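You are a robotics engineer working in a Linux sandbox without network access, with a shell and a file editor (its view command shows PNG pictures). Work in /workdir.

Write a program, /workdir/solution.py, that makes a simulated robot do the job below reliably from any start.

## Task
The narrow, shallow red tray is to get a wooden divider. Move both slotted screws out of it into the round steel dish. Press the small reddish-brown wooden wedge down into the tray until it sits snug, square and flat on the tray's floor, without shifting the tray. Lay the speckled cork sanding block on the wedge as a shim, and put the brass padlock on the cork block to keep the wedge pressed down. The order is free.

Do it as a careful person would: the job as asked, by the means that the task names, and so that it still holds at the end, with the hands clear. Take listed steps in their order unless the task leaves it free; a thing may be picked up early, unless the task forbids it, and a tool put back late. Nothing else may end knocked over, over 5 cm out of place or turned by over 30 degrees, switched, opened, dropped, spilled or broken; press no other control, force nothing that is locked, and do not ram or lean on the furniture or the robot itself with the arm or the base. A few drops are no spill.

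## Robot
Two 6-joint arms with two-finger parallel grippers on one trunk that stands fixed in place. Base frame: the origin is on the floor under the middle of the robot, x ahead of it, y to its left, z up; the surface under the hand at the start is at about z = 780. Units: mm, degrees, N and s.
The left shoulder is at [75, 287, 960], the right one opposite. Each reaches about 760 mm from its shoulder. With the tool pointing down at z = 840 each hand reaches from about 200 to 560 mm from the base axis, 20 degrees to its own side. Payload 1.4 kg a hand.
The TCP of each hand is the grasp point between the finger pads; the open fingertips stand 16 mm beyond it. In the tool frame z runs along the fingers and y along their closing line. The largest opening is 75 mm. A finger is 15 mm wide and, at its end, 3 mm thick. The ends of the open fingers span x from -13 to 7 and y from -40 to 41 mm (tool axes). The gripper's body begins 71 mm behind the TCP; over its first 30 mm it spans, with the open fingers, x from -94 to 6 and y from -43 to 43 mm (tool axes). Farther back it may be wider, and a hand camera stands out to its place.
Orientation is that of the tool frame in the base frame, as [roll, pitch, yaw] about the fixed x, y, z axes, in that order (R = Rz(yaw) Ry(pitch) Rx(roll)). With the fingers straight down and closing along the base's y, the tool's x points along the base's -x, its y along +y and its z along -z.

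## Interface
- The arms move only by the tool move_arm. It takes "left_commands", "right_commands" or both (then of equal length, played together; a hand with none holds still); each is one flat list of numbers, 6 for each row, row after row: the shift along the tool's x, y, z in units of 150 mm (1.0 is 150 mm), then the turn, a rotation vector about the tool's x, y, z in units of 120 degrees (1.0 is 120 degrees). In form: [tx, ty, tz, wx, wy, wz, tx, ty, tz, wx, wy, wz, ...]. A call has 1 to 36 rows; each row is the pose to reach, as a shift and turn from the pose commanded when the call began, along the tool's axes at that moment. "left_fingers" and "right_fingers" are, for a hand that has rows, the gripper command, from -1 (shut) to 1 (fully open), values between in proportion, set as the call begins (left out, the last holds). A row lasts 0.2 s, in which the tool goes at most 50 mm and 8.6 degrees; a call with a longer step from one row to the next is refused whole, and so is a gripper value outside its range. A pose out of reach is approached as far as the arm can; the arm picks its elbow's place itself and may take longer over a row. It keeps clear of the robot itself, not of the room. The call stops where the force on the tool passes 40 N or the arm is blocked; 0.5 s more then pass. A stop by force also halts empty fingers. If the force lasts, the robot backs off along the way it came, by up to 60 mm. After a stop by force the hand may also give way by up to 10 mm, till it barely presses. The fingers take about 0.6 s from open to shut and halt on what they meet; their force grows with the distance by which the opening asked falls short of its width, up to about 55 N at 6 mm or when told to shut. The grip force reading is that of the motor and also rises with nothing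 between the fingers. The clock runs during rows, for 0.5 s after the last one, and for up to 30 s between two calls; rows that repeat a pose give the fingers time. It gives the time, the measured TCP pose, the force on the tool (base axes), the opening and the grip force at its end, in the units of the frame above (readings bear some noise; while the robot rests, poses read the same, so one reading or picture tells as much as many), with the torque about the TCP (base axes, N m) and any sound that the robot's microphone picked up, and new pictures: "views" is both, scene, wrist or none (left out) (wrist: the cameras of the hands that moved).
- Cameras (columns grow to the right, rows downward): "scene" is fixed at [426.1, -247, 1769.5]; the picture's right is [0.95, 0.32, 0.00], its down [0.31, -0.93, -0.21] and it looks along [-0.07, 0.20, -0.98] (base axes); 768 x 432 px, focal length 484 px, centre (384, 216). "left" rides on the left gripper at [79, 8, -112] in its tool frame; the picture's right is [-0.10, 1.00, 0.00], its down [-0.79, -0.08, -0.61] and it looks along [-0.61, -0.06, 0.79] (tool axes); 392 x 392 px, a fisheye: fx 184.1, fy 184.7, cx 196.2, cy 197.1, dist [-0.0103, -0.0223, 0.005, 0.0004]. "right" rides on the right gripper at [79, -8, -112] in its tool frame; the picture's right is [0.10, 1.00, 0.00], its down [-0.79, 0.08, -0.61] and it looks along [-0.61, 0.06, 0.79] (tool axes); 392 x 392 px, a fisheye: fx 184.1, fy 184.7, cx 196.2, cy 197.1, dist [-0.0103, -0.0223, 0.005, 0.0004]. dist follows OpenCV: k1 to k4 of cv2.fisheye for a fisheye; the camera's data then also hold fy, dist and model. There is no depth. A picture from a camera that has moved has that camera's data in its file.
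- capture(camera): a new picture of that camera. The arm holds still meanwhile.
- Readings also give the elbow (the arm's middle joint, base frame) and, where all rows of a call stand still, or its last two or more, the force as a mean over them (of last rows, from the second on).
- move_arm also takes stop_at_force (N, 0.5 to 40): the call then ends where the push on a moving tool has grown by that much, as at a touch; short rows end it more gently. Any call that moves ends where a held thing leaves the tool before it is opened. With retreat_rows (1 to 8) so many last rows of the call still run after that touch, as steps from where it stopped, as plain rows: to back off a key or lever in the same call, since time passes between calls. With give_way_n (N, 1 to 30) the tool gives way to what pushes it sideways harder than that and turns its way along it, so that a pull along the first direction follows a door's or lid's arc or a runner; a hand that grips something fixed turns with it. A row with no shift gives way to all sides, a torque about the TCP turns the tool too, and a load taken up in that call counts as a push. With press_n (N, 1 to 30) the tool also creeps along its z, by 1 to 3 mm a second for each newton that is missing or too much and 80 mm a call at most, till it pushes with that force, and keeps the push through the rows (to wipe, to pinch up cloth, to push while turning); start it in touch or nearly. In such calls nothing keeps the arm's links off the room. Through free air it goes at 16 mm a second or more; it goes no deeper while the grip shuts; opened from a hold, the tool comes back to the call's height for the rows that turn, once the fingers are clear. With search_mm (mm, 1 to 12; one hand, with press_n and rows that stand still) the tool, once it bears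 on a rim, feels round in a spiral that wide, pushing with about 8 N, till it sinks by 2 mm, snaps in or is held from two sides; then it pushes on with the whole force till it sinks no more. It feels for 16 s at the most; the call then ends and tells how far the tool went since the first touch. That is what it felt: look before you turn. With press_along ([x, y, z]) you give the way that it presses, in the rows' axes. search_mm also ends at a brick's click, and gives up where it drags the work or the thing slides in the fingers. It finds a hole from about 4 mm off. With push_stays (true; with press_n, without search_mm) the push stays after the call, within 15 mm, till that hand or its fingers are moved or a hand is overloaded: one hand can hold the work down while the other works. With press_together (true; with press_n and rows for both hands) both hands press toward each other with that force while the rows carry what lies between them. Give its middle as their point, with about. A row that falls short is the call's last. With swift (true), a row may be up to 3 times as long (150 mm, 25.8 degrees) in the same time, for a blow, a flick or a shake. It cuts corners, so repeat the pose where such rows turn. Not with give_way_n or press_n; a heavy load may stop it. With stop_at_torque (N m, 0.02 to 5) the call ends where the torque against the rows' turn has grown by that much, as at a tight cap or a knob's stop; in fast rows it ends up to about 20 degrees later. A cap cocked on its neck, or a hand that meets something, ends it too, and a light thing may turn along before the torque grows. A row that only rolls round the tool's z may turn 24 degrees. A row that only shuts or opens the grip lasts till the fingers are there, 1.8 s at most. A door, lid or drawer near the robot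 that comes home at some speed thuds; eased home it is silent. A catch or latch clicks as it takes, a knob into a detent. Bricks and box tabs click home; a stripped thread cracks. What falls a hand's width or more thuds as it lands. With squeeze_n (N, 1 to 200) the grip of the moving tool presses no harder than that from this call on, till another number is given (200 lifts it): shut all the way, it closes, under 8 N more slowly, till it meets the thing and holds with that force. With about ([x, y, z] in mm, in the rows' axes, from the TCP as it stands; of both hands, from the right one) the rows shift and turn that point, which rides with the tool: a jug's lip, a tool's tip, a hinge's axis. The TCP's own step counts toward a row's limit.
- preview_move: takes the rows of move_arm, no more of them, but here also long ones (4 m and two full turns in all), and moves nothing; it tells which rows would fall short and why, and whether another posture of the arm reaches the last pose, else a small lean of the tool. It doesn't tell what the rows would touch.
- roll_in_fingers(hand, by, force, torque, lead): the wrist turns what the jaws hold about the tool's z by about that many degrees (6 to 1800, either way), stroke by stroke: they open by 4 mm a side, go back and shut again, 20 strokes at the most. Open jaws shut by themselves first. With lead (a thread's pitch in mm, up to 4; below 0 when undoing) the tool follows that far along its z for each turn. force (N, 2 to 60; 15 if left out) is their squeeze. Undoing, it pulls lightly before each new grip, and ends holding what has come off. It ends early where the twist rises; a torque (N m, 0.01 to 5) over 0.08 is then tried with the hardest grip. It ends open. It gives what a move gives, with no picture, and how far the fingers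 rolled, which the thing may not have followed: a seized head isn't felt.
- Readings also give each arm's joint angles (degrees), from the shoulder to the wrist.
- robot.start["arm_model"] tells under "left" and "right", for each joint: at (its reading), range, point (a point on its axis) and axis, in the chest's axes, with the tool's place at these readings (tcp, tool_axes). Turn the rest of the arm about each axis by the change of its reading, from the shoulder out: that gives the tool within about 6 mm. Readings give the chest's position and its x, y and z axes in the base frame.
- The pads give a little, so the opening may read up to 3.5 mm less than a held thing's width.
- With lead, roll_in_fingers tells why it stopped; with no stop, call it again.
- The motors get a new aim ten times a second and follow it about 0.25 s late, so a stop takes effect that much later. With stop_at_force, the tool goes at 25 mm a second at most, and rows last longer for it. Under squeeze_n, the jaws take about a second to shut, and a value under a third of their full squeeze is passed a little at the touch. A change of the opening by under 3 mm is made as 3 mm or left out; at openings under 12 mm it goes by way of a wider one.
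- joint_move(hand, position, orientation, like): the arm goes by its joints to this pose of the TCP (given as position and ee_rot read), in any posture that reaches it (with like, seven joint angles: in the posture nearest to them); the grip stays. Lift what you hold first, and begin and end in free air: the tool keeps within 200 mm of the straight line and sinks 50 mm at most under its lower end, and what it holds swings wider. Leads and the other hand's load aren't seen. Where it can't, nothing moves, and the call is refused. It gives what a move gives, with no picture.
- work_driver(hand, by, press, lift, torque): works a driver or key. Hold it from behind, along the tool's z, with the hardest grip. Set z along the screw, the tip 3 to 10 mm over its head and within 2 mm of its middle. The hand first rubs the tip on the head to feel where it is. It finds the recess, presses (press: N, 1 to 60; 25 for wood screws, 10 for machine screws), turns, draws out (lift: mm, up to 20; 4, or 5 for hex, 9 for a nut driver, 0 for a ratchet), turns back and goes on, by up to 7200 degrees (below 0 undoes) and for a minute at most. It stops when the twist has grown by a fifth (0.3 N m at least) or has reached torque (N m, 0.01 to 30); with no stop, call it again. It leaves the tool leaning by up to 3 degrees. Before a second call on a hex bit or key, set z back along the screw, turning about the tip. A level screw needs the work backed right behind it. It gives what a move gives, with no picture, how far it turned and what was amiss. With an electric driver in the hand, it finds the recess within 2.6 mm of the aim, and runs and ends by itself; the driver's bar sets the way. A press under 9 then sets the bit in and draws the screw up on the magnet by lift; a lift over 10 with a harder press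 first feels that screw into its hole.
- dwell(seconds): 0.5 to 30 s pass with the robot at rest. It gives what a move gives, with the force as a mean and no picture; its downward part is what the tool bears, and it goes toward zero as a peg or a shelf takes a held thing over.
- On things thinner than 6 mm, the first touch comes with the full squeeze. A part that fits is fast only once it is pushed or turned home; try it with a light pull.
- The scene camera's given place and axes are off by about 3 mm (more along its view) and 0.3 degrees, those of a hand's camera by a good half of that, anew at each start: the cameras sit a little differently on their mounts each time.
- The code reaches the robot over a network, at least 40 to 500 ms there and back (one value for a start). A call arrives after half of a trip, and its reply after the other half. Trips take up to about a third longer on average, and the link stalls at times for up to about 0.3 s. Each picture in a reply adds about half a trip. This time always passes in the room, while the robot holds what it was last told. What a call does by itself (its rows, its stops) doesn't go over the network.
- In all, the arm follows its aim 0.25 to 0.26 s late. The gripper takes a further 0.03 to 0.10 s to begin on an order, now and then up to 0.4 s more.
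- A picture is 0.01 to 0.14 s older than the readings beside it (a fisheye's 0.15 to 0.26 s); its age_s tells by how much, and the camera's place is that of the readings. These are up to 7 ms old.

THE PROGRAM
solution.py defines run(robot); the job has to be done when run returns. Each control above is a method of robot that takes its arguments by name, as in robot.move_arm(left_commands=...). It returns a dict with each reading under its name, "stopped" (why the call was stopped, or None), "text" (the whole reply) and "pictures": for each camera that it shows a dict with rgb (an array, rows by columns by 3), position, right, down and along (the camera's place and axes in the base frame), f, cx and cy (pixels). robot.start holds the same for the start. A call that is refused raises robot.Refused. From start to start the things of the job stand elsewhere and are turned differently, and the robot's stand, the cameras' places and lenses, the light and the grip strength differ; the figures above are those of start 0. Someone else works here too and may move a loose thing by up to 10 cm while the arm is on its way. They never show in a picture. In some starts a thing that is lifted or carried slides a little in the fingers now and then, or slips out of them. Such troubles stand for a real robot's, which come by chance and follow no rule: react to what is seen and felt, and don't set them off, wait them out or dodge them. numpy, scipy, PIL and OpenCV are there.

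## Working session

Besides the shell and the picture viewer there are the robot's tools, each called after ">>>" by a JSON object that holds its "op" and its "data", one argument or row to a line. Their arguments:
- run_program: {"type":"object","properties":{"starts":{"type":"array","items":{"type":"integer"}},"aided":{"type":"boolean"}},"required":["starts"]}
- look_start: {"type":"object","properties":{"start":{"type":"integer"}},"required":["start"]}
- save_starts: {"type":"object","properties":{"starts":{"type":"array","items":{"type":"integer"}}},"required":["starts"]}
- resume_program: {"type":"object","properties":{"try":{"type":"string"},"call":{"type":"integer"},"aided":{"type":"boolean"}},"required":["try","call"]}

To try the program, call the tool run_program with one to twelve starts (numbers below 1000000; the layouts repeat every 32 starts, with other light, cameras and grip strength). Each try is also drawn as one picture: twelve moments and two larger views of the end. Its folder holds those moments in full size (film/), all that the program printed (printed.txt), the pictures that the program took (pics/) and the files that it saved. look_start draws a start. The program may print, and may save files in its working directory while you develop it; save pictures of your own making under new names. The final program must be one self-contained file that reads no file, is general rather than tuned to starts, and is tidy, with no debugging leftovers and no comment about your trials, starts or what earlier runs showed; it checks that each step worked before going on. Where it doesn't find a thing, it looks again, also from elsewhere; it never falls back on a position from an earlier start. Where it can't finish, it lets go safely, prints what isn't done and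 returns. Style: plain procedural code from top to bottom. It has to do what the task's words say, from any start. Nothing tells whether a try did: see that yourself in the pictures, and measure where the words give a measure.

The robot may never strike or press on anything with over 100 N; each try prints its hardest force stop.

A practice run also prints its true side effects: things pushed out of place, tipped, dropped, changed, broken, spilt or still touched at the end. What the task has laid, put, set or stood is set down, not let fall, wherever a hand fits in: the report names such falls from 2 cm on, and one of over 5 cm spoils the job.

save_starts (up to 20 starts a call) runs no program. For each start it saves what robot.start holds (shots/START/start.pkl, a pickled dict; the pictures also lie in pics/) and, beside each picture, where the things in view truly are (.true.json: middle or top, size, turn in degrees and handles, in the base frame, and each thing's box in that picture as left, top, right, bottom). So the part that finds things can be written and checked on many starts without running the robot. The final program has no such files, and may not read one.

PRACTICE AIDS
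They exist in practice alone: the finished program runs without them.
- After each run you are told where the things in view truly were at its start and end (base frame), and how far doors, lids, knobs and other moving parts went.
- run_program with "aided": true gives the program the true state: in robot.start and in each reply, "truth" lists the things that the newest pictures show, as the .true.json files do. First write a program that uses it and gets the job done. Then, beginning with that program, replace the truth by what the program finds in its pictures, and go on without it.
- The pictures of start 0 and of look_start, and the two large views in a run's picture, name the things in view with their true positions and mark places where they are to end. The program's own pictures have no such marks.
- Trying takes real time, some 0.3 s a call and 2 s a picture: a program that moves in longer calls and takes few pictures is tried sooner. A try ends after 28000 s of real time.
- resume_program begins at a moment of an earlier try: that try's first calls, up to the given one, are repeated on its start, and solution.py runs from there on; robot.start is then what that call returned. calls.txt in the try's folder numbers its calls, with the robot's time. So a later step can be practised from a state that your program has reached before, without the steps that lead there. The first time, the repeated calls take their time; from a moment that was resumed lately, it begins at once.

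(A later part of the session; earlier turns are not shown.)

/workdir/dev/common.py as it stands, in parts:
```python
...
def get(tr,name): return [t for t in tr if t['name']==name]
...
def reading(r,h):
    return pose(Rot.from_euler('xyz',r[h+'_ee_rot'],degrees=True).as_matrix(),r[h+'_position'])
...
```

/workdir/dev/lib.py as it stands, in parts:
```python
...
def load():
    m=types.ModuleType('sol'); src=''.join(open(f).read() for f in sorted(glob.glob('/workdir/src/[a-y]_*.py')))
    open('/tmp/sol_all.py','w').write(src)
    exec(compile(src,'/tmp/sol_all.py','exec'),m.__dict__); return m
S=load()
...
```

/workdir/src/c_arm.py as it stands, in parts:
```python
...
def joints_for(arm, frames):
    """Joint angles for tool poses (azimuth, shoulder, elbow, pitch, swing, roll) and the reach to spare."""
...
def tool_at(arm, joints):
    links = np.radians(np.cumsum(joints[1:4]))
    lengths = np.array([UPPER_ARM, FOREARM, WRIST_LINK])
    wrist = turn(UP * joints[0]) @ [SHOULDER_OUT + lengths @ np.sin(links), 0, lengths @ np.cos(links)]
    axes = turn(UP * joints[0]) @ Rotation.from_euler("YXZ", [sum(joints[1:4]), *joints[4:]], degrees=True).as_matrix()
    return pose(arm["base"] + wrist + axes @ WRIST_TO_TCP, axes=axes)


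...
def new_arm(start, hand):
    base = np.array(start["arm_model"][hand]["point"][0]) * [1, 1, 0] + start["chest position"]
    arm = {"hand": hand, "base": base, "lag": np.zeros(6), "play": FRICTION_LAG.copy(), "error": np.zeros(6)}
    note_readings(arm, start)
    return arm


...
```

>>> {"op": "run_program", "data": {
  "starts": [1,3,12,20,24,30],
  "aided": true
}}

```text
start 1: the program ran to its end; ended at 74 s after 31 calls; force stops 0; side effects: none; picture: runs/005_start1/film.png
truly, at the start (base frame, mm): steel dish middle [624.0, 72.0, 790.0], turned -156.0 degrees; wood offcut middle [467.0, -75.0, 789.0], turned 134.0 degrees; screw tray top [628.0, -70.0, 784.0], turned 170.0 degrees; sanding block middle [487.0, -209.0, 795.0], turned 101.0 degrees; padlock middle [433.0, 111.0, 787.0], turned -7.0 degrees; red screw tray middle [628.0, -70.0, 786.0], turned 170.0 degrees; stay nut middle [605.0, 63.0, 788.0], turned -156.0 degrees; stay nut middle [626.0, 93.0, 788.0], turned -106.0 degrees; stay nut middle [641.0, 60.0, 788.0], turned -131.0 degrees; middle bench drawer middle [540.0, 60.0, 650.0], slid to 0.0 (shut 0.0, open 328.0)
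truly, at the end (base frame, mm): slotted screw middle [648.0, -72.0, 791.0], turned 170.0 degrees; steel dish middle [624.0, 72.0, 790.0], turned -156.0 degrees; slotted screw middle [604.0, -65.0, 791.0], turned 170.0 degrees; wood offcut middle [467.0, -75.0, 789.0], turned 134.0 degrees; screw tray top [628.0, -69.0, 784.0], turned 170.0 degrees; sanding block middle [487.0, -209.0, 795.0], turned 101.0 degrees; padlock middle [433.0, 111.0, 787.0], turned -7.0 degrees; right bench drawer middle [540.0, -434.0, 650.0], slid to 0.0 (shut 0.0, open 328.0)
truly, parts that move: middle bench drawer slides from 0 (shut) to 328 (open) mm: 0 at the start, 0 to 0 on the way, 0 at the end; right bench drawer slides from 0 (shut) to 328 (open) mm: 0 at the start, 0 to 0 on the way, 0 at the end; near latch rod of the blue locker door slides from 0 (shut) to 16 (open) mm: 0 at the start, 0 to 0 on the way, 0 at the end; latch spindle of the blue locker door turns from 0 (shut) to 60 (open) degrees: 0 at the start, 0 to 0 on the way, 0 at the end
0.11] lag [-0.18  0.08 -0.36  0.34 -0.18 -0.3 ] None
red screw tray right 34.5 miss [-1.3  0.3 -2.9] dq [ 0.19  0.61  1.76 -2.97  0.22 -0.25] lag [ 0.13  0.51  0.91 -0.76  0.2  -0.05] None
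fine right 36.0 miss [ 0.21 -0.21 -1.69] dq [ 0.18 -0.08  0.83 -1.53  1.12  0.54] lag [ 0.36 -0.92  0.2   0.17  0.6   0.28] None
fine right 37.7 miss [-0.6   0.18 -1.3 ] dq [-0.41  0.85 -2.52  2.46 -0.38 -0.08] lag [-0.23  1.14 -1.41  1.01 -0.08 -0.28] None
fine right 39.2 miss [-1.31 -1.48 -7.33] dq [-0.2  -0.98  3.12 -1.46 -1.09  0.17] lag [-0.14 -1.56  0.48 -0.24 -0.19  0.36] None
fine right 40.8 miss [3.1  1.15 3.32] dq [ 0.58  1.   -4.65  2.76  0.42 -0.67] lag [ 0.27  0.56  0.59  0.06  0.27 -0.58] None
fine right 42.2 miss [-3.77 -0.66 -6.98] dq [ 0.06 -1.02  4.72 -2.8   0.25  0.22] lag [ 0.21 -1.27  0.14 -0.54  0.4   0.28] None
fine right 43.8 miss [-2.57 -1.45 -6.38] dq [-0.54 -0.34  0.89 -1.46 -1.34 -0.6 ] lag [-0.21 -1.38  0.46 -0.64 -0.27 -0.2 ] None
up right 45.5 miss [ 1.5  1.4 -0.6] dq [  0.31  -0.8  -11.84  12.14   0.97   0.48] lag [0.15 0.39 0.16 0.32 0.24 0.49] None
park right 50.9 miss [-1.6  0.9 -0.8] dq [-55.49 -67.59  66.49  30.09  -6.19 -33.35] lag [-0.13 -0.47  0.04  0.5  -0.14 -0.18] None
padlock heading 2.727954646126136 lean 1.0736810588916956
padlock left 55.3 miss [-1.6  0.2 -2.4] dq [-59.85  50.48 -40.1   -2.95  -5.11 -35.23] lag [-0.25  1.39 -1.99  0.68 -0.5  -0.37] None
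padlock left 57.0 miss [-2.  -0.4 -3. ] dq [-0.11  1.88  3.82 -5.3  -0.09 -0.21] lag [-0.14  0.84 -0.03  0.08 -0.41 -0.16] None
padlock left 58.6 miss [-1.9  1.6 -3.3] dq [ 0.21  1.51  2.57 -3.87 -0.09  0.01] lag [ 0.15  0.74  0.03 -0.09 -0.32  0.43] None
up left 60.2 miss [-0.3 -0.6  1.3] dq [-0.21 -3.09 -7.77 10.26 -0.02  0.29] lag [-0.11 -0.71 -0.61  0.3  -0.3   0.14] None
steel dish heading 2.914110692249505 lean 36.42117781303408
steel dish left 63.1 miss [-1.   0.2  0.3] dq [  4.32  15.29 -23.61 -26.63  -2.14  -0.66] lag [ 0.31  0.94 -0.52 -0.71 -0.04  0.07] None
steel dish left 64.7 miss [-1.7  0.8  0.4] dq [ 0.11 -0.08  6.96 -6.9   0.39  0.25] lag [ 0.2   1.33 -0.04 -0.36  0.17  0.42] None
steel dish left 66.4 miss [-2.2 -0.4  0.6] dq [-0.19  1.22  2.55 -3.56 -0.23  0.08] lag [-0.11  1.06  0.6  -0.94 -0.2   0.34] None
up left 68.2 miss [ 0.8  1.6 -1.5] dq [ 0.41 -1.05 -9.19  9.81  0.5   0.18] lag [-0.02 -0.98 -0.84  0.64 -0.14  0.15] None
park left 73.7 miss [-1.4 -3.6 -0.7] dq [ 54.74 -66.97  65.94  28.73   6.92  34.72] lag [ 0.74  0.01 -0.36  0.68  0.35  0.81] None

start 3: the program ran to its end; ended at 89 s after 42 calls; force stops 0; side effects: none; picture: runs/005_start3/film.png
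truly, at the start (base frame, mm): slotted screw middle [507.0, -127.0, 791.0], turned 17.0 degrees; steel dish middle [479.0, 55.0, 790.0], turned -174.0 degrees; slotted screw middle [550.0, -114.0, 791.0], turned 17.0 degrees; wood offcut middle [314.0, -205.0, 789.0], turned 88.0 degrees; screw tray top [526.0, -121.0, 784.0], turned 17.0 degrees; sanding block middle [418.0, -268.0, 795.0], turned 35.0 degrees; padlock middle [363.0, -24.0, 787.0], turned -142.0 degrees; stay nut middle [458.0, 53.0, 788.0], turned -174.0 degrees; stay nut middle [492.0, 38.0, 788.0], turned -149.0 degrees; stay nut middle [487.0, 74.0, 788.0], turned -124.0 degrees; red screw tray middle [526.0, -121.0, 786.0], turned 17.0 degrees; middle bench drawer middle [440.0, 10.0, 650.0], slid to 0.0 (shut 0.0, open 328.0); hardwood block middle [640.0, -435.0, 805.0], turned -177.0 degrees; right bench drawer middle [440.0, -484.0, 650.0], slid to 0.0 (shut 0.0, open 328.0)
truly, at the end (base frame, mm): slotted screw middle [507.0, -127.0, 791.0], turned 17.0 degrees; steel dish middle [479.0, 55.0, 790.0], turned -174.0 degrees; slotted screw middle [550.0, -114.0, 791.0], turned 17.0 degrees; wood offcut middle [314.0, -205.0, 789.0], turned 88.0 degrees; screw tray top [526.0, -121.0, 784.0], turned 17.0 degrees; sanding block middle [418.0, -268.0, 795.0], turned 35.0 degrees; padlock middle [363.0, -24.0, 787.0], turned -142.0 degrees; right bench drawer middle [440.0, -484.0, 650.0], slid to 0.0 (shut 0.0, open 328.0); left bench drawer middle [441.0, 503.0, 650.0], slid to 0.0 (shut 0.0, open 328.0); hardwood block middle [640.0, -435.0, 805.0], turned -177.0 degrees; punch middle [660.0, -535.0, 791.0], turned -3.0 degrees
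truly, parts that move: middle bench drawer slides from 0 (shut) to 328 (open) mm: 0 at the start, 0 to 0 on the way, 0 at the end; right bench drawer slides from 0 (shut) to 328 (open) mm: 0 at the start, 0 to 0 on the way, 0 at the end; left bench drawer slides from 0 (shut) to 328 (open) mm: 0 at the start, 0 to 0 on the way, 0 at the end; near latch rod of the blue locker door slides from 0 (shut) to 16 (open) mm: 0 at the start, 0 to 0 on the way, 0 at the end; latch spindle of the blue locker door turns from 0 (shut) to 60 (open) degrees: 0 at the start, 0 to 0 on the way, 0 at the end
5  1.1  -1.35  0.28 -0.5  -0.38] None
padlock left 53.6 miss [-1.5  1.  -3.4] dq [-0.06  1.68  4.47 -5.91 -0.2   0.02] lag [-0.19  0.93 -0.24  0.31 -0.31 -0.4 ] None
padlock left 55.2 miss [ 0.2  1.7 -2.4] dq [ 0.23  1.87  1.72 -3.36  0.01 -0.09] lag [ 0.07  0.58  0.59 -0.41 -0.32 -0.31] None
up left 56.8 miss [ 0.7 -0.4  1.2] dq [-0.17 -3.5  -6.97  9.79 -0.05  0.1 ] lag [-0.26 -0.76 -0.57  0.46 -0.26 -0.41] None
steel dish heading -55.50907337637567 lean 11.047283222690602
steel dish left 60.4 miss [-0.6  2.1 -2.1] dq [ 14.8   12.2  -21.58  12.55  14.57  85.64] lag [ 0.13  1.15 -1.54  0.79  0.43  0.17] None
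steel dish left 62.0 miss [-1.6 -0.1 -3.7] dq [-0.27  0.85  5.62 -6.28  0.02 -0.14] lag [-0.1   0.61  0.29 -0.19  0.41 -0.3 ] None
steel dish left 63.7 miss [-0.9  1.4 -2.2] dq [ 0.21  1.09  2.67 -3.55  0.03 -0.06] lag [ 0.19  0.38  1.05 -0.94  0.38 -0.24] None
up left 65.3 miss [ 0.5 -0.7  1.1] dq [-0.09 -2.   -8.91  9.9   0.14  0.25] lag [-0.22 -0.59 -0.92  0.72  0.22  0.09] None
red screw tray heading -0.6868779215019387 lean 40.09878685432574
red screw tray left 68.1 miss [-0.7 -0.4 -0.7] dq [-10.58  10.99 -12.24 -31.4   -8.26 -53.42] lag [-0.24 -0.16  1.57 -2.07 -0.56 -0.39] None
red screw tray left 69.7 miss [ 0.5 -2.1  9.9] dq [-0.16 -1.28  7.52 -7.54 -0.49 -0.14] lag [-0.08 -0.31  1.37 -1.01 -0.07 -0.26] None
red screw tray left 71.3 miss [-0.9  1.2 -5.2] dq [ 0.22  2.15  3.67 -4.52  0.3   0.02] lag [ 0.2   0.38  0.71 -0.54  0.23  0.32] None
fine left 72.8 miss [-1.14  0.1  -5.98] dq [-0.22 -0.22  0.37 -0.55  0.08  0.45] lag [-0.23 -1.65  0.96 -0.55 -0.46  0.26] None
fine left 74.4 miss [ 0.22 -0.17 -0.08] dq [ 0.79 -0.16 -0.73  0.71  1.05  0.3 ] lag [ 0.27 -1.   -0.44  0.29  0.34  0.11] None
fine left 75.8 miss [ 0.77 -1.55  1.59] dq [-0.41  0.2  -0.49  0.38  0.04 -0.54] lag [-0.19  0.89 -0.4   0.56  0.31 -0.31] None
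fine left 77.4 miss [-0.48  0.37  0.05] dq [-0.1   1.13 -1.62  0.86 -0.5  -1.08] lag [-0.28  0.92 -0.56  0.13 -0.45 -0.39] None
fine left 78.8 miss [-2.41  1.3  -4.99] dq [-0.3  -0.3   0.92 -0.62 -1.15  0.54] lag [-0.18 -1.08  0.14 -0.42 -0.26  0.27] None
fine left 80.4 miss [-0.25  1.82 -1.66] dq [ 0.34 -1.47  2.79 -1.51  0.9   0.72] lag [ 0.18 -0.97  0.55 -0.62  0.45  0.39] None
up left 82.0 miss [-2.3  1.  -8.9] dq [-0.2  -0.7  -9.47 10.76 -0.43 -0.38] lag [-0.2   0.49 -1.4   0.66 -0.37 -0.28] None
park left 88.8 miss [ 0.2 -2.2  0.8] dq [ 74.79 -69.67  67.22  32.77   4.88  31.82] lag [ 0.66 -0.26  0.22  0.57  0.3   0.65] None

start 12: the program ran to its end; ended at 99 s after 43 calls; force stops 0; side effects: none; picture: runs/005_start12/film.png
truly, at the start (base frame, mm): slotted screw middle [551.0, -42.0, 791.0], turned -75.0 degrees; steel dish middle [519.0, 175.0, 790.0], turned 105.0 degrees; slotted screw middle [562.0, -85.0, 791.0], turned -75.0 degrees; wood offcut middle [450.0, -101.0, 789.0], turned -165.0 degrees; screw tray top [556.0, -61.0, 784.0], turned -75.0 degrees; sanding block middle [444.0, -307.0, 795.0], turned -174.0 degrees; padlock middle [396.0, 45.0, 787.0], turned -82.0 degrees; stay nut middle [504.0, 160.0, 788.0], turned 130.0 degrees; stay nut middle [514.0, 195.0, 788.0], turned 105.0 degrees; stay nut middle [539.0, 169.0, 788.0], turned 155.0 degrees; red screw tray middle [556.0, -61.0, 786.0], turned -75.0 degrees; middle bench drawer middle [490.0, 10.0, 650.0], slid to 0.0 (shut 0.0, open 328.0)
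truly, at the end (base frame, mm): slotted screw middle [551.0, -42.0, 791.0], turned -75.0 degrees; steel dish middle [519.0, 175.0, 790.0], turned 105.0 degrees; slotted screw middle [562.0, -85.0, 791.0], turned -75.0 degrees; wood offcut middle [415.0, -169.0, 789.0], turned -165.0 degrees; screw tray top [556.0, -61.0, 784.0], turned -75.0 degrees; sanding block middle [444.0, -307.0, 795.0], turned -174.0 degrees; padlock middle [396.0, 45.0, 787.0], turned -82.0 degrees; right bench drawer middle [490.0, -484.0, 650.0], slid to 0.0 (shut 0.0, open 328.0); stay nut middle [514.0, 195.0, 788.0], turned 105.0 degrees; left bench drawer middle [491.0, 503.0, 650.0], slid to 0.0 (shut 0.0, open 328.0); stay nut middle [504.0, 160.0, 788.0], turned 130.0 degrees; stay nut middle [539.0, 169.0, 788.0], turned 155.0 degrees
truly, parts that move: middle bench drawer slides from 0 (shut) to 328 (open) mm: 0 at the start, 0 to 0 on the way, 0 at the end; left bench drawer slides from 0 (shut) to 328 (open) mm: 0 at the start, 0 to 0 on the way, 0 at the end; right bench drawer slides from 0 (shut) to 328 (open) mm: 0 at the start, 0 to 0 on the way, 0 at the end; near latch rod of the blue locker door slides from 0 (shut) to 16 (open) mm: 0 at the start, 0 to 0 on the way, 0 at the end
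  0.58 -0.39 -0.04 -0.12  0.11] None
padlock left 60.8 miss [-1.3  1.4 -4.3] dq [ 0.2   1.54  5.04 -5.9   0.11  0.41] lag [ 0.24  0.58  0.1  -0.01  0.37  0.3 ] None
padlock left 62.5 miss [-1.2  1.3 -3.1] dq [ 0.1   1.42  2.43 -3.98  0.26 -0.  ] lag [ 0.14  0.69  0.2  -0.1   0.11  0.3 ] None
up left 64.2 miss [ 0.7 -0.6  2.5] dq [-0.22 -3.39 -7.66 10.47 -0.41  0.16] lag [-0.1  -0.79 -0.2   0.06 -0.07  0.14] None
steel dish heading -86.98989210563212 lean 4.871431198867924
steel dish left 67.1 miss [ 0.   1.5 -0.8] dq [ 20.03  10.19 -17.85  12.28   3.28  63.2 ] lag [ 0.09  0.72 -0.45  0.2   0.35  0.44] None
steel dish left 68.8 miss [-1.1 -0.1 -1.7] dq [-0.22  0.58  5.99 -6.44  0.01  0.29] lag [-0.18  0.78  0.43 -0.37  0.34  0.16] None
steel dish left 70.6 miss [-2.2  2.4 -3.1] dq [ 0.25  0.81  3.9  -4.64  0.01 -0.34] lag [ 0.07  0.99 -0.29  0.07  0.33 -0.1 ] None
up left 72.3 miss [-2.  -0.4  0.7] dq [-0.22 -2.1  -8.98 10.78  0.27  0.35] lag [-0.21 -0.38 -1.36  0.5   0.06  0.15] None
red screw tray heading -1.054686867696418 lean 36.05279389179532
red screw tray left 77.6 miss [ 0.1  0.1 -1.1] dq [-17.05  12.75 -17.27 -31.1   -4.2  -82.49] lag [-0.31  1.03 -1.11  0.08 -0.49 -0.43] None
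red screw tray left 79.3 miss [-2.7  1.8 -8.6] dq [-0.1  -0.27  8.8  -7.94 -0.34 -0.31] lag [-0.21  1.15 -1.62  1.07 -0.15 -0.11] None
red screw tray left 81.1 miss [-3.6  1.7 -4.7] dq [-0.04  0.84  2.42 -3.06  0.09  0.13] lag [-0.17  1.12 -0.59 -0.13  0.36  0.36] None
fine left 82.6 miss [-1.64  0.93 -2.87] dq [ 0.01  1.   -3.04  2.75  0.23  0.51] lag [-0.18  1.04 -1.39  0.66  0.3   0.54] None
fine left 84.2 miss [-3.35  2.55 -6.73] dq [ 0.41 -1.97  5.92 -5.66  0.24 -0.99] lag [ 0.16 -0.87 -0.64  0.01  0.06 -0.19] None
fine left 85.9 miss [1.8  0.52 3.57] dq [-0.56  0.49 -3.04  2.44 -0.73  1.32] lag [-0.34  1.24 -0.63  0.47 -0.14  0.26] None
fine left 87.5 miss [ 0.18  1.54 -1.5 ] dq [ 0.39  0.77 -1.24  1.08  0.81 -1.05] lag [ 0.1   0.9  -0.87  0.46  0.18 -0.39] None
fine left 89.1 miss [ 1.87 -1.5   0.45] dq [ 0.05  0.67 -1.03 -0.35 -0.7  -0.29] lag [ 0.05  0.51  0.1  -0.28 -0.44 -0.19] None
fine left 90.7 miss [-1.13  1.45 -5.61] dq [-0.28 -1.08  2.93 -0.95  0.3   0.43] lag [-0.29 -1.04 -0.26  0.28  0.32  0.22] None
up left 92.5 miss [ 1.5  1.5 -3.6] dq [  0.21   0.75 -13.72  12.96  -0.28   0.17] lag [ 0.08 -0.18  0.86 -0.49 -0.09  0.26] None
park left 99.0 miss [-1.8 -1.   1.6] dq [ 68.97 -70.91  72.19  25.62   4.84  31.47] lag [ 0.24 -0.22  0.36  0.22  0.4   0.61] None

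start 20: the program ran to its end; ended at 100 s after 42 calls; force stops 0; side effects: none; picture: runs/005_start20/film.png
truly, at the start (base frame, mm): steel dish middle [493.0, 273.0, 790.0], turned -2.0 degrees; wood offcut middle [397.0, -104.0, 789.0], turned -88.0 degrees; screw tray top [447.0, 19.0, 784.0], turned -102.0 degrees; sanding block middle [449.0, -234.0, 795.0], turned -52.0 degrees; padlock middle [339.0, 0.0, 787.0], turned -74.0 degrees; red screw tray middle [447.0, 19.0, 786.0], turned -102.0 degrees; stay nut middle [482.0, 255.0, 788.0], turned 48.0 degrees; stay nut middle [483.0, 291.0, 788.0], turned 23.0 degrees; stay nut middle [514.0, 272.0, 788.0], turned -2.0 degrees; middle bench drawer middle [440.0, 110.0, 650.0], slid to 0.0 (shut 0.0, open 328.0); hardwood block middle [640.0, -335.0, 805.0], turned -177.0 degrees; right bench drawer middle [440.0, -384.0, 650.0], slid to 0.0 (shut 0.0, open 328.0); near latch rod of the blue locker door middle [662.0, 312.0, 793.0], slid to 0.0 (shut 0.0, open 16.0)
truly, at the end (base frame, mm): slotted screw middle [451.0, 38.0, 791.0], turned -102.0 degrees; steel dish middle [493.0, 273.0, 790.0], turned -2.0 degrees; slotted screw middle [442.0, -6.0, 791.0], turned -102.0 degrees; wood offcut middle [397.0, -104.0, 789.0], turned -88.0 degrees; screw tray top [447.0, 19.0, 784.0], turned -102.0 degrees; sanding block middle [449.0, -234.0, 795.0], turned -52.0 degrees; padlock middle [339.0, 0.0, 787.0], turned -74.0 degrees; stay nut middle [483.0, 291.0, 788.0], turned 23.0 degrees; stay nut middle [482.0, 255.0, 788.0], turned 48.0 degrees; stay nut middle [514.0, 272.0, 788.0], turned -2.0 degrees; right bench drawer middle [440.0, -384.0, 650.0], slid to 0.0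 (shut 0.0, open 328.0); punch middle [660.0, -435.0, 791.0], turned -3.0 degrees; left bench drawer middle [441.0, 603.0, 650.0], slid to 0.0 (shut 0.0, open 328.0); hardwood block middle [640.0, -335.0, 805.0], turned -177.0 degrees
truly, parts that move: middle bench drawer slides from 0 (shut) to 328 (open) mm: 0 at the start, 0 to 0 on the way, 0 at the end; right bench drawer slides from 0 (shut) to 328 (open) mm: 0 at the start, 0 to 0 on the way, 0 at the end; near latch rod of the blue locker door slides from 0 (shut) to 16 (open) mm: 0 at the start, 0 to 0 on the way, 0 at the end; left bench drawer slides from 0 (shut) to 328 (open) mm: 0 at the start, 0 to 0 on the way, 0 at the end; latch spindle of the blue locker door turns from 0 (shut) to 60 (open) degrees: 0 at the start, 0 to 0 on the way, 0 at the end
15  0.78 -0.62 -0.24 -0.15 -0.11] None
padlock left 60.0 miss [-0.4  0.4 -2.4] dq [ 0.23  2.2   3.95 -5.87  0.5   0.39] lag [ 0.13  0.54  0.59 -0.29 -0.05  0.09] None
padlock left 62.1 miss [-1.6  0.2 -2.8] dq [-0.27  1.93  2.26 -3.95 -0.4  -0.39] lag [-0.11  0.44  0.69 -0.52 -0.26 -0.12] None
up left 63.9 miss [ 1.1 -0.5  0.6] dq [ 0.3  -4.23 -6.39  9.87  0.26  0.17] lag [ 0.1  -0.92 -0.43  0.41  0.08  0.31] None
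steel dish heading -55.50907337637566 lean 11.047283222690602
steel dish left 67.8 miss [-0.3  1.6 -1.3] dq [41.36  5.57 -9.42  6.97 14.19 85.42] lag [ 0.13  0.65 -0.49  0.21  0.53  0.31] None
steel dish left 69.6 miss [-2.4 -0.1 -1.6] dq [-0.25  1.17  5.11 -6.27  0.01  0.05] lag [-0.12  1.07 -0.07 -0.14  0.52  0.26] None
steel dish left 71.4 miss [-2.9  2.2 -2.1] dq [ 0.3   1.84  2.22 -3.68  0.03  0.16] lag [ 0.08  0.8   0.26 -0.58  0.5   0.11] None
up left 73.3 miss [-0.5 -0.7  2.1] dq [-0.21 -3.69 -6.99  9.78  0.34 -0.25] lag [-0.21 -0.47 -0.83  0.38  0.16 -0.25] None
red screw tray heading 62.66203826423917 lean 12.37566992355337
red screw tray left 79.8 miss [ 0.5  1.3 -0.5] dq [ -30.26   12.43  -20.06    8.73  -20.05 -114.91] lag [-0.38  0.61 -0.18 -0.04 -0.24 -0.46] None
red screw tray left 81.6 miss [-0.5  0.2 -3.3] dq [-0.11  1.27  5.18 -6.1   0.16 -0.17] lag [-0.27  0.15  1.21 -0.82  0.2  -0.28] None
red screw tray left 83.4 miss [-1.7  1.  -4.6] dq [-0.05  0.62  4.25 -5.05 -0.13 -0.02] lag [-0.22  0.65 -0.01  0.07 -0.27 -0.27] None
fine left 85.0 miss [ 0.64 -1.03 -1.94] dq [ 0.41  0.4  -1.01 -0.14  0.86 -0.05] lag [ 0.36  0.25 -0.27 -0.26  0.45 -0.22] None
fine left 86.7 miss [ 0.39 -0.19 -0.09] dq [-0.35  0.68 -1.65  1.77 -0.88 -0.68] lag [-0.22  1.17 -1.11  0.94 -0.2  -0.42] None
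fine left 88.3 miss [-2.3   0.81 -2.77] dq [-0.14 -1.79  3.   -1.31  0.5   1.54] lag [-0.22 -0.99  0.12 -0.27  0.18  0.38] None
fine left 90.1 miss [ 0.76  0.49 -0.36] dq [ 0.37  0.9  -2.15  1.25 -0.81 -0.04] lag [ 0.15  0.98 -0.84  0.68 -0.31 -0.32] None
fine left 91.7 miss [ 1.89  0.43 -0.29] dq [ 0.16  0.21 -0.36 -0.63  1.35  0.3 ] lag [ 0.16  0.8  -0.47 -0.12  0.5   0.15] None
fine left 93.4 miss [-1.55  2.1  -3.65] dq [-0.38 -0.88  2.57 -1.19 -0.63 -0.27] lag [-0.3  -1.38  0.66 -0.76 -0.15 -0.14] None
up left 95.2 miss [-0.5  0.8  0.4] dq [ 0.07 -2.18 -8.65 10.57 -0.2  -0.77] lag [-0.37 -0.42 -1.37  0.78 -0.46 -0.31] None
park left 100.1 miss [-3.2 -2.5  2.1] dq [ 68.13 -56.14  50.62   3.08  16.05  93.74] lag [ 0.37  0.01  0.27 -0.14  0.43  0.63] None

start 24: the program ran to its end; ended at 95 s after 42 calls; force stops 0; side effects: none; picture: runs/005_start24/film.png
truly, at the start (base frame, mm): slotted screw middle [550.0, -13.0, 791.0], turned -24.0 degrees; steel dish middle [506.0, 220.0, 790.0], turned -115.0 degrees; slotted screw middle [591.0, -31.0, 791.0], turned -24.0 degrees; wood offcut middle [389.0, -169.0, 789.0], turned -120.0 degrees; screw tray top [568.0, -21.0, 784.0], turned -24.0 degrees; sanding block middle [534.0, -156.0, 795.0], turned 82.0 degrees; padlock middle [382.0, -26.0, 787.0], turned 35.0 degrees; stay nut middle [497.0, 201.0, 788.0], turned -115.0 degrees; stay nut middle [494.0, 237.0, 788.0], turned -65.0 degrees; stay nut middle [527.0, 222.0, 788.0], turned -90.0 degrees; red screw tray middle [568.0, -21.0, 786.0], turned -24.0 degrees; middle bench drawer middle [490.0, 110.0, 650.0], slid to 0.0 (shut 0.0, open 328.0)
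truly, at the end (base frame, mm): slotted screw middle [550.0, -13.0, 791.0], turned -24.0 degrees; steel dish middle [506.0, 220.0, 790.0], turned -115.0 degrees; slotted screw middle [591.0, -31.0, 791.0], turned -24.0 degrees; wood offcut middle [389.0, -169.0, 789.0], turned -120.0 degrees; screw tray top [568.0, -21.0, 784.0], turned -24.0 degrees; sanding block middle [534.0, -156.0, 795.0], turned 82.0 degrees; padlock middle [382.0, -26.0, 787.0], turned 35.0 degrees; stay nut middle [494.0, 237.0, 788.0], turned -65.0 degrees; stay nut middle [497.0, 201.0, 788.0], turned -115.0 degrees; stay nut middle [527.0, 222.0, 788.0], turned -90.0 degrees; right bench drawer middle [490.0, -384.0, 650.0], slid to 0.0 (shut 0.0, open 328.0); left bench drawer middle [491.0, 603.0, 650.0], slid to 0.0 (shut 0.0, open 328.0)
truly, parts that move: middle bench drawer slides from 0 (shut) to 328 (open) mm: 0 at the start, 0 to 0 on the way, 0 at the end; left bench drawer slides from 0 (shut) to 328 (open) mm: 0 at the start, 0 to 0 on the way, 0 at the end; right bench drawer slides from 0 (shut) to 328 (open) mm: 0 at the start, 0 to 0 on the way, 0 at the end; near latch rod of the blue locker door slides from 0 (shut) to 16 (open) mm: 0 at the start, 0 to 0 on the way, 0 at the end; latch spindle of the blue locker door turns from 0 (shut) to 60 (open) degrees: 0 at the start, 0 to 0 on the way, 0 at the end
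ag [-0.18  0.58 -0.15 -0.13 -0.57 -0.57] None
padlock left 57.5 miss [-0.5  1.3 -2.7] dq [ 0.11  1.11  5.41 -5.67 -0.36 -0.27] lag [ 0.21  0.53  0.62 -0.5  -0.21 -0.3 ] None
padlock left 59.3 miss [-1.4 -1.4 -2.1] dq [-0.16  1.45  2.36 -3.92  0.42 -0.15] lag [-0.13  0.34  1.1  -0.69 -0.03 -0.16] None
up left 61.0 miss [1.4 0.3 1.5] dq [ 0.26 -3.01 -7.43  9.75 -0.27  0.42] lag [ 0.06 -0.76 -0.49  0.4  -0.35  0.02] None
steel dish heading -12.44252488570201 lean 8.854071797996854
steel dish left 64.5 miss [-0.6  3.2 -0.6] dq [33.19 -1.99  3.34 -3.7   6.9  53.04] lag [-0.05 -0.6  -0.06 -0.    0.49  0.21] None
steel dish left 66.3 miss [-0.4  0.5 -1.1] dq [-0.28  1.39  4.55 -5.94  0.04 -0.38] lag [-0.27  0.93  0.29 -0.09  0.45 -0.01] None
steel dish left 68.0 miss [-1.8 -1.2 -1.5] dq [-0.2   1.32  2.87 -3.94  0.21  0.4 ] lag [-0.07  0.9   0.24 -0.26  0.24  0.19] None
up left 69.8 miss [0.6 2.6 2.9] dq [ 0.52 -2.5  -8.6  10.78 -0.05 -0.09] lag [-0.09 -0.82 -0.08 -0.21 -0.29 -0.29] None
red screw tray heading -1.8464708725205696 lean 34.8940911119721
red screw tray left 73.2 miss [ 1.3 -0.4  1.4] dq [-21.78  14.19 -19.57 -21.09  -0.72 -10.12] lag [-0.27  0.84 -0.29 -0.29 -0.25 -0.36] None
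red screw tray left 75.0 miss [-0.4 -1.6 -3.1] dq [-0.15  1.28  5.12 -5.7   0.09 -0.11] lag [-0.12  0.04  1.7  -0.98  0.25 -0.25] None
red screw tray left 76.7 miss [ 0.1  1.4 -5.1] dq [ 0.24  0.86  3.81 -4.57 -0.08  0.04] lag [ 0.14  0.22  0.94 -0.5  -0.27  0.31] None
fine left 78.3 miss [ 0.1  -0.35 -1.16] dq [ 0.16  1.33 -3.08  2.35 -0.36 -0.35] lag [ 0.28  0.73 -0.53  0.44 -0.27 -0.29] None
fine left 79.9 miss [-2.59  0.05 -6.82] dq [-0.22 -0.5   1.23 -0.41  0.5   0.32] lag [-0.09 -1.56  0.64 -0.56  0.46  0.42] None
fine left 81.5 miss [-0.46 -0.47 -1.95] dq [-0.7  -1.27  1.52 -1.38 -1.37 -0.6 ] lag [-0.22 -1.64  1.8  -1.35 -0.41 -0.25] None
fine left 83.2 miss [-0.7   1.49 -3.34] dq [ 0.82 -1.25  3.74 -3.04  1.82  1.56] lag [ 0.21 -1.28  0.79 -0.71  0.43  0.11] None
fine left 84.7 miss [ 1.65 -0.11  2.66] dq [-0.63  0.96 -2.89  1.99 -1.11 -0.43] lag [-0.26  1.32 -1.06  1.01 -0.04 -0.25] None
fine left 86.4 miss [-2.65  1.84 -5.08] dq [ 0.56 -0.48  1.98 -1.08  0.55 -1.34] lag [ 0.22 -0.89 -0.34 -0.05  0.26 -0.24] None
up left 88.1 miss [-0.5 -1.4 -0.3] dq [ -0.21  -0.83 -11.31  11.95   0.2    1.14] lag [-0.11  0.76 -0.4   0.29  0.06  0.01] None
park left 94.6 miss [-1.8 -2.1  1.4] dq [ 65.16 -66.11  64.    28.42   4.    30.48] lag [ 0.44 -0.21  0.3   0.12  0.37  0.6 ] None

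start 30: the program ran to its end; ended at 92 s after 42 calls; force stops 0; side effects: none; picture: runs/005_start30/film.png
truly, at the start (base frame, mm): steel dish middle [533.0, 77.0, 790.0], turned 96.0 degrees; wood offcut middle [384.0, -62.0, 789.0], turned -149.0 degrees; screw tray top [524.0, -83.0, 784.0], turned 9.0 degrees; sanding block middle [453.0, -244.0, 795.0], turned -23.0 degrees; padlock middle [331.0, 34.0, 787.0], turned 163.0 degrees; stay nut middle [516.0, 64.0, 788.0], turned 121.0 degrees; red screw tray middle [524.0, -83.0, 786.0], turned 9.0 degrees; stay nut middle [531.0, 98.0, 788.0], turned 96.0 degrees; stay nut middle [552.0, 69.0, 788.0], turned 146.0 degrees; middle bench drawer middle [440.0, 60.0, 650.0], slid to 0.0 (shut 0.0, open 328.0)
truly, at the end (base frame, mm): slotted screw middle [504.0, -86.0, 791.0], turned 9.0 degrees; steel dish middle [533.0, 77.0, 790.0], turned 96.0 degrees; slotted screw middle [549.0, -79.0, 791.0], turned 9.0 degrees; wood offcut middle [384.0, -62.0, 789.0], turned -149.0 degrees; screw tray top [524.0, -83.0, 784.0], turned 9.0 degrees; sanding block middle [453.0, -244.0, 795.0], turned -23.0 degrees; padlock middle [331.0, 34.0, 787.0], turned 163.0 degrees; right bench drawer middle [440.0, -434.0, 650.0], slid to 0.0 (shut 0.0, open 328.0); left bench drawer middle [441.0, 553.0, 650.0], slid to 0.0 (shut 0.0, open 328.0); punch middle [660.0, -485.0, 791.0], turned -3.0 degrees; hardwood block middle [640.0, -385.0, 805.0], turned -177.0 degrees
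truly, parts that move: middle bench drawer slides from 0 (shut) to 328 (open) mm: 0 at the start, 0 to 0 on the way, 0 at the end; left bench drawer slides from 0 (shut) to 328 (open) mm: 0 at the start, 0 to 0 on the way, 0 at the end; right bench drawer slides from 0 (shut) to 328 (open) mm: 0 at the start, 0 to 0 on the way, 0 at the end; near latch rod of the blue locker door slides from 0 (shut) to 16 (open) mm: 0 at the start, 0 to 0 on the way, 0 at the end; latch spindle of the blue locker door turns from 0 (shut) to 60 (open) degrees: 0 at the start, 0 to 0 on the way, 0 at the end
0.61  0.22 -0.52  0.54] None
padlock left 56.0 miss [-1.3  0.  -2.3] dq [ 0.31  2.07  3.74 -5.02 -0.1   0.27] lag [ 0.35  0.44  0.75 -0.54 -0.42  0.26] None
padlock left 57.6 miss [-0.9  0.9 -3. ] dq [ 0.12  1.76  2.44 -4.21 -0.01  0.12] lag [ 0.23  0.44  0.57 -0.37 -0.41  0.14] None
up left 59.2 miss [ 1.7 -0.9  1.8] dq [ 0.09 -3.83 -7.08 10.31 -0.15 -0.37] lag [ 0.14 -1.18  0.29 -0.17 -0.23 -0.08] None
steel dish heading 8.668357461281431 lean 16.143692072178844
steel dish left 64.0 miss [ 2.  -0.2 -0.5] dq [ 24.31  20.97 -39.35  -1.96   0.74 -43.73] lag [ 0.07  1.09 -1.13  0.49 -0.   -0.23] None
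steel dish left 65.6 miss [-4.1  1.3 -5.9] dq [-0.28 -0.44  8.74 -6.74 -0.36  0.34] lag [-0.14 -1.06 -0.34 -0.31 -0.24  0.03] None
steel dish left 67.2 miss [-4.6  3.3 -9.9] dq [ 0.24  0.4   5.17 -5.48  0.12 -0.35] lag [ 0.11  0.78 -1.33  0.55  0.24 -0.22] None
up left 68.8 miss [ 0.2 -1.7 -1.6] dq [ -0.28   1.46 -16.45  14.18   0.04   0.25] lag [-0.11 -0.33  1.42 -0.77 -0.4   0.11] None
red screw tray heading 4.068542378092403 lean 34.09012491175772
red screw tray left 71.4 miss [ -3.2   2.8 -14.7] dq [-14.53   0.94   5.98 -23.79  -0.29   4.46] lag [-0.24  0.3  -1.02  0.37 -0.18  0.35] None
red screw tray left 73.0 miss [-2.2  0.2 -2.5] dq [-0.09 -0.13  4.6  -5.28  0.15  0.04] lag [-0.15 -1.29  1.05 -1.1   0.24  0.31] None
red screw tray left 74.6 miss [ 1.4  1.7 -0.4] dq [ 0.28  0.63  3.56 -4.78 -0.14  0.17] lag [ 0.07  0.75  0.84 -0.53 -0.22  0.13] None
fine left 76.0 miss [-1.58  2.84 -7.12] dq [-0.24 -0.24  1.9  -0.97  0.12  0.69] lag [-0.38 -1.59  0.72 -0.83 -0.34  0.22] None
fine left 77.6 miss [ 2.74 -3.24  6.3 ] dq [-0.04  0.76 -4.11  2.27 -0.2  -0.32] lag [-0.31  0.66  1.01 -0.27 -0.72 -0.15] None
fine left 79.0 miss [-1.88  1.7  -2.84] dq [ 0.42  0.77  0.18  0.5   0.67 -1.47] lag [ 0.22  0.74  0.52 -0.11  0.19 -0.4 ] None
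fine left 80.6 miss [-1.78  1.13 -3.87] dq [-0.34 -1.54  3.08 -2.7  -0.36  0.86] lag [-0.22 -1.16  0.45 -0.55 -0.32  0.19] None
fine left 82.0 miss [ 1.49  0.79 -1.64] dq [ 0.34 -0.18 -0.38  0.22  1.01  0.79] lag [ 0.11 -1.08 -0.67  0.71  0.3   0.13] None
fine left 83.6 miss [1.75 0.14 1.05] dq [-0.32  0.77 -2.41  2.37 -0.49 -0.37] lag [-0.42  1.17 -1.06  1.02 -0.46 -0.11] None
up left 85.2 miss [ 0.9 -2.9  8.4] dq [ -0.15  -0.85 -10.85  10.84  -0.66  -0.42] lag [-0.28 -1.48  2.23 -1.39 -0.3  -0.22] None
park left 91.5 miss [-1.9 -1.3  1.3] dq [ 73.31 -68.44  70.66  23.74   8.1   36.68] lag [ 0.19 -0.26  0.33  0.13  0.17  0.16] None
```

```bash
cd /workdir/dev; cat > t_lag.py <<'EOF'
from lib import *
for s in [30]:
    st,L=pickle.load(open(f'../runs/005_start{s}/log.pkl','rb'))
    for h in ['right','left']:
        a=S.new_arm(st,h); sy=1 if h=='left' else -1; qp=None
        for e in L:
            if e.get('hand')!=h: continue
            r=e['r']; T=reading(r,h); q=S.joints_for(a,T)[0][0]; j=np.array(r[h+'_joint angles'])
            qj=np.array([-sy*j[0],j[1],j[3]-13.76,j[4]+13.76,sy*(90-j[5]),-sy*j[6]])
            Tj=S.tool_at(a,qj)
            cmd=q+e['lag']
            print(f"{e['tag'][:6]:6s} q-qj",np.round(q-qj,1),'pos',np.round(T[:3,3]-Tj[:3,3],1),'cmd-qj',np.round(cmd-qj,1),'dq',np.round(qj-qp,1) if qp is not None else '',f'el {qj[2]:.0f}')
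            qp=qj
EOF
python3 t_lag.py
```

```text
park   q-qj [ 0.  -0.  -0.  -0.   0.  -0.1] pos [ 0.1 -0.1  0.3] cmd-qj [ 0.1 -0.6  0.2 -0.2 -0.3 -0.2] dq  el 93
wood o q-qj [ 0.1  0.1  0.  -0.1  0.  -0. ] pos [-0.1  0.4 -0.5] cmd-qj [-0.1  0.5  0.2 -1.1  0.3 -0.2] dq [ 70.2  34.6 -16.2 -23.6   4.9  31.2] el 77
wood o q-qj [-0.   0.   0.  -0.1  0.   0. ] pos [-0.  -0.1 -0.3] cmd-qj [-0.1  0.5  0.7 -0.5  0.3 -0.3] dq [-0.5  2.2  4.6 -6.6  0.  -0.5] el 82
wood o q-qj [-0.   0.  -0.1  0.1 -0.   0. ] pos [0.3 0.1 0.2] cmd-qj [ 0.1  0.5  0.2 -0.   0.1 -0.2] dq [ 0.3  2.   2.8 -4.8  0.2 -0.1] el 85
up     q-qj [-0.   0.  -0.1  0.  -0.   0. ] pos [ 0.2 -0.1 -0.1] cmd-qj [-0.  -1.   0.2 -0.2 -0.1  0.3] dq [-0.4 -4.5 -7.4 11.2 -0.4  0.1] el 77
sandin q-qj [ 0.1 -0.   0.1 -0.1 -0.   0. ] pos [-0.3  0.5 -0.4] cmd-qj [-0.3  0.1 -0.4  0.3  0.3  0.1] dq [-28.3   0.9  -1.6   9.2  13.2  65.3] el 76
sandin q-qj [-0.  -0.1  0.1 -0.1  0.1  0. ] pos [-0.3 -0.3 -0.1] cmd-qj [-0.3  0.6  0.1 -0.2  0.2 -0.3] dq [ 0.   1.6  4.8 -6.3  0.1 -0.2] el 80
sandin q-qj [ 0.   0.1  0.  -0.1  0.   0. ] pos [-0.  -0.  -0.5] cmd-qj [-0.1  0.6  0.2 -0.1  0.  -0.1] dq [-0.2  1.8  2.4 -4.4 -0.4 -0.2] el 83
up     q-qj [-0.  -0.1  0.  -0.   0.  -0. ] pos [ 0.2 -0.2  0.3] cmd-qj [ 0.1 -0.7 -0.4 -0.1  0.4  0. ] dq [ 0.3 -4.3 -7.2 11.1  0.2  0.5] el 76
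red sc q-qj [-0.   0.  -0.   0.   0.   0.1] pos [ 0.1 -0.2 -0. ] cmd-qj [ 0.1  0.7 -0.5  0.4 -0.2 -0.2] dq [ 17.3  27.1 -42.6   5.8 -11.9 -61.2] el 33
red sc q-qj [ 0.   0.1 -0.  -0.  -0.   0.1] pos [-0.1  0.4 -0.3] cmd-qj [-0.1  0.5 -0.5  0.2  0.1 -0.1] dq [-0.3  0.4  7.5 -7.1  0.3 -0.1] el 41
red sc q-qj [ 0.   0.   0.  -0.  -0.1 -0.1] pos [-0.1  0.1 -0.3] cmd-qj [ 0.1  0.4  0.3 -0.1 -0.3  0.1] dq [ 0.3  1.   2.6 -3.9 -0.2  0.4] el 43
fine   q-qj [ 0.   0.1 -0.2  0.1 -0.  -0. ] pos [ 0.2  0.3 -0. ] cmd-qj [ 0.2 -0.8  0.1 -0.4  0.4 -0.3] dq [ 0.2 -0.2 -1.8  0.9  0.4 -1.1] el 41
fine   q-qj [-0.   0.  -0.1  0.1 -0.   0. ] pos [ 0.3 -0.2  0.2] cmd-qj [-0.3 -0.9  0.1 -0.1 -0.3 -0.2] dq [-0.7 -0.6  2.5 -1.1 -1.3 -0.3] el 44
fine   q-qj [ 0.   0.  -0.   0.  -0.1 -0. ] pos [-0.2  0.3 -0. ] cmd-qj [ 0.3  0.7 -0.4  0.2  0.5  0.3] dq [ 0.7  0.6 -1.3  1.3  1.3  0.7] el 43
fine   q-qj [-0.   0.1  0.  -0.1 -0.  -0.1] pos [ 0.1  0.  -0.4] cmd-qj [-0.1 -1.   0.2 -0.5 -0.1 -0.2] dq [-0.7 -0.3  0.4 -0.4 -0.8 -0.3] el 43
fine   q-qj [-0.  -0.1  0.2 -0.1 -0.  -0. ] pos [-0.1 -0.5 -0.2] cmd-qj [ 0.3 -1.2  0.8 -0.6  0.3  0.4] dq [ 0.5 -1.1  2.2 -2.1  0.1  0.3] el 45
fine   q-qj [-0.   0.   0.   0.   0.1  0. ] pos [-0.1 -0.4 -0.4] cmd-qj [-0.4  1.  -0.   0.4 -0.2  0.4] dq [-0.5  0.6 -2.5  2.1 -0.8  0.2] el 43
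up     q-qj [ 0.   0.1 -0.1  0.2  0.   0. ] pos [-0.3  0.2 -0.1] cmd-qj [ 0.3 -0.6 -1.4  1.2  0.7  0.4] dq [ 0.3 -1.  -8.7  9.5  0.7  0.2] el 34
park   q-qj [-0.   0.   0.1 -0.1 -0.1 -0. ] pos [-0.1  0.1 -0.5] cmd-qj [-0.5 -0.2 -0.1  0.6 -0.7 -0.6] dq [-57.9 -61.2  59.8   9.1  -5.2 -34.5] el 94
park   q-qj [0. 0. 0. 0. 0. 0.] pos [-0.  -0.  -0.2] cmd-qj [ 0.2 -0.4  0.  -0.2  0.2  0. ] dq  el 94
padloc q-qj [ 0.   0.   0.  -0.1 -0.   0. ] pos [ 0.2  0.  -0.2] cmd-qj [ 0.2  0.6 -0.6  0.2 -0.5  0.6] dq [-83.2  45.  -29.7  -3.1  -8.1   2.2] el 64
padloc q-qj [ 0.   0.1 -0.   0.  -0.  -0.1] pos [ 0.1  0.2 -0.3] cmd-qj [ 0.4  0.5  0.7 -0.5 -0.4  0.2] dq [ 0.3  2.   3.8 -5.1 -0.1  0.4] el 68
padloc q-qj [-0.  -0.1  0.1 -0.1 -0.   0. ] pos [-0.2 -0.1  0. ] cmd-qj [ 0.2  0.4  0.7 -0.4 -0.4  0.2] dq [ 0.2  1.9  2.3 -4.1  0.   0. ] el 70
up     q-qj [ 0.1  0.  -0.1  0.   0.  -0. ] pos [ 0.3 -0.   0.2] cmd-qj [ 0.2 -1.2  0.2 -0.1 -0.2 -0.1] dq [ 0.  -3.9 -6.9 10.2 -0.2 -0.3] el 63
steel  q-qj [ 0.1  0.1 -0.   0.1  0.1  0. ] pos [-0.1  0.5 -0.6] cmd-qj [ 0.1  1.2 -1.2  0.6  0.1 -0.2] dq [ 24.3  20.9 -39.4  -2.    0.7 -43.8] el 24
steel  q-qj [-0.  -0.1  0.1 -0.1  0.  -0. ] pos [-0.2 -0.1 -0. ] cmd-qj [-0.2 -1.1 -0.2 -0.4 -0.2  0. ] dq [-0.2 -0.3  8.6 -6.6 -0.3  0.4] el 32
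steel  q-qj [ 0.  -0.1  0.1 -0.   0.   0. ] pos [0.  0.2 0.2] cmd-qj [ 0.1  0.7 -1.3  0.5  0.3 -0.2] dq [ 0.2  0.4  5.2 -5.5  0.1 -0.4] el 38
up     q-qj [ 0.1  0.1 -0.2  0.1  0.1  0.1] pos [ 0.   0.3 -0.1] cmd-qj [-0.1 -0.2  1.2 -0.6 -0.3  0.2] dq [ -0.3   1.3 -16.2  14.    0.    0.2] el 21
red sc q-qj [ 0.   0.1 -0.2  0.1 -0.   0. ] pos [ 0.4  0.  -0.3] cmd-qj [-0.2  0.4 -1.2  0.4 -0.2  0.4] dq [-14.5   0.9   6.  -23.7  -0.2   4.5] el 27
red sc q-qj [ 0.   0.   0.  -0.   0.   0.1] pos [0.2 0.2 0. ] cmd-qj [-0.1 -1.3  1.1 -1.1  0.3  0.4] dq [-0.1  0.   4.4 -5.2  0.1  0. ] el 32
red sc q-qj [ 0.   0.  -0.1  0.1 -0.1 -0.1] pos [0.4 0.2 0.4] cmd-qj [ 0.1  0.8  0.7 -0.4 -0.3  0.1] dq [ 0.3  0.6  3.7 -4.9  0.   0.3] el 35
fine   q-qj [-0.   0.1 -0.2  0.1  0.  -0.1] pos [ 0.1 -0.5  0.3] cmd-qj [-0.4 -1.5  0.5 -0.7 -0.3  0.2] dq [-0.2 -0.3  2.  -1.   0.   0.7] el 37
fine   q-qj [-0.1 -0.   0.  -0.   0.   0. ] pos [-0.5 -0.5  0.3] cmd-qj [-0.4  0.6  1.1 -0.3 -0.7 -0.1] dq [ 0.   0.9 -4.4  2.4 -0.2 -0.4] el 33
fine   q-qj [ 0.1 -0.1  0.1 -0.1 -0.   0. ] pos [0.5 0.5 0.2] cmd-qj [ 0.3  0.7  0.6 -0.2  0.2 -0.4] dq [ 0.3  0.8  0.1  0.6  0.7 -1.5] el 33
fine   q-qj [ 0. -0. -0. -0.  0.  0.] pos [ 0.1 -0.   0.2] cmd-qj [-0.2 -1.2  0.4 -0.6 -0.3  0.2] dq [-0.3 -1.6  3.2 -2.8 -0.4  0.9] el 36
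fine   q-qj [-0.  -0.   0.  -0.1  0.  -0. ] pos [-0.2 -0.7  0.1] cmd-qj [ 0.1 -1.1 -0.7  0.6  0.3  0.1] dq [ 0.4 -0.2 -0.4  0.3  1.   0.8] el 36
fine   q-qj [ 0.   0.1 -0.2  0.2 -0.1  0. ] pos [0.4 0.4 0.3] cmd-qj [-0.4  1.2 -1.3  1.2 -0.5 -0.1] dq [-0.4  0.7 -2.2  2.1 -0.4 -0.4] el 34
up     q-qj [-0.   0.1 -0.2  0.1  0.1  0. ] pos [-0.  -0.5  0.2] cmd-qj [-0.3 -1.4  2.  -1.3 -0.2 -0.2] dq [ -0.1  -0.9 -10.8  10.9  -0.8  -0.4] el 23
park   q-qj [ 0.1 -0.   0.  -0.   0.1  0.1] pos [-0.   0.3  0. ] cmd-qj [ 0.3 -0.3  0.3  0.1  0.2  0.2] dq [ 73.2 -68.3  70.4  23.9   8.1  36.6] el 93
```

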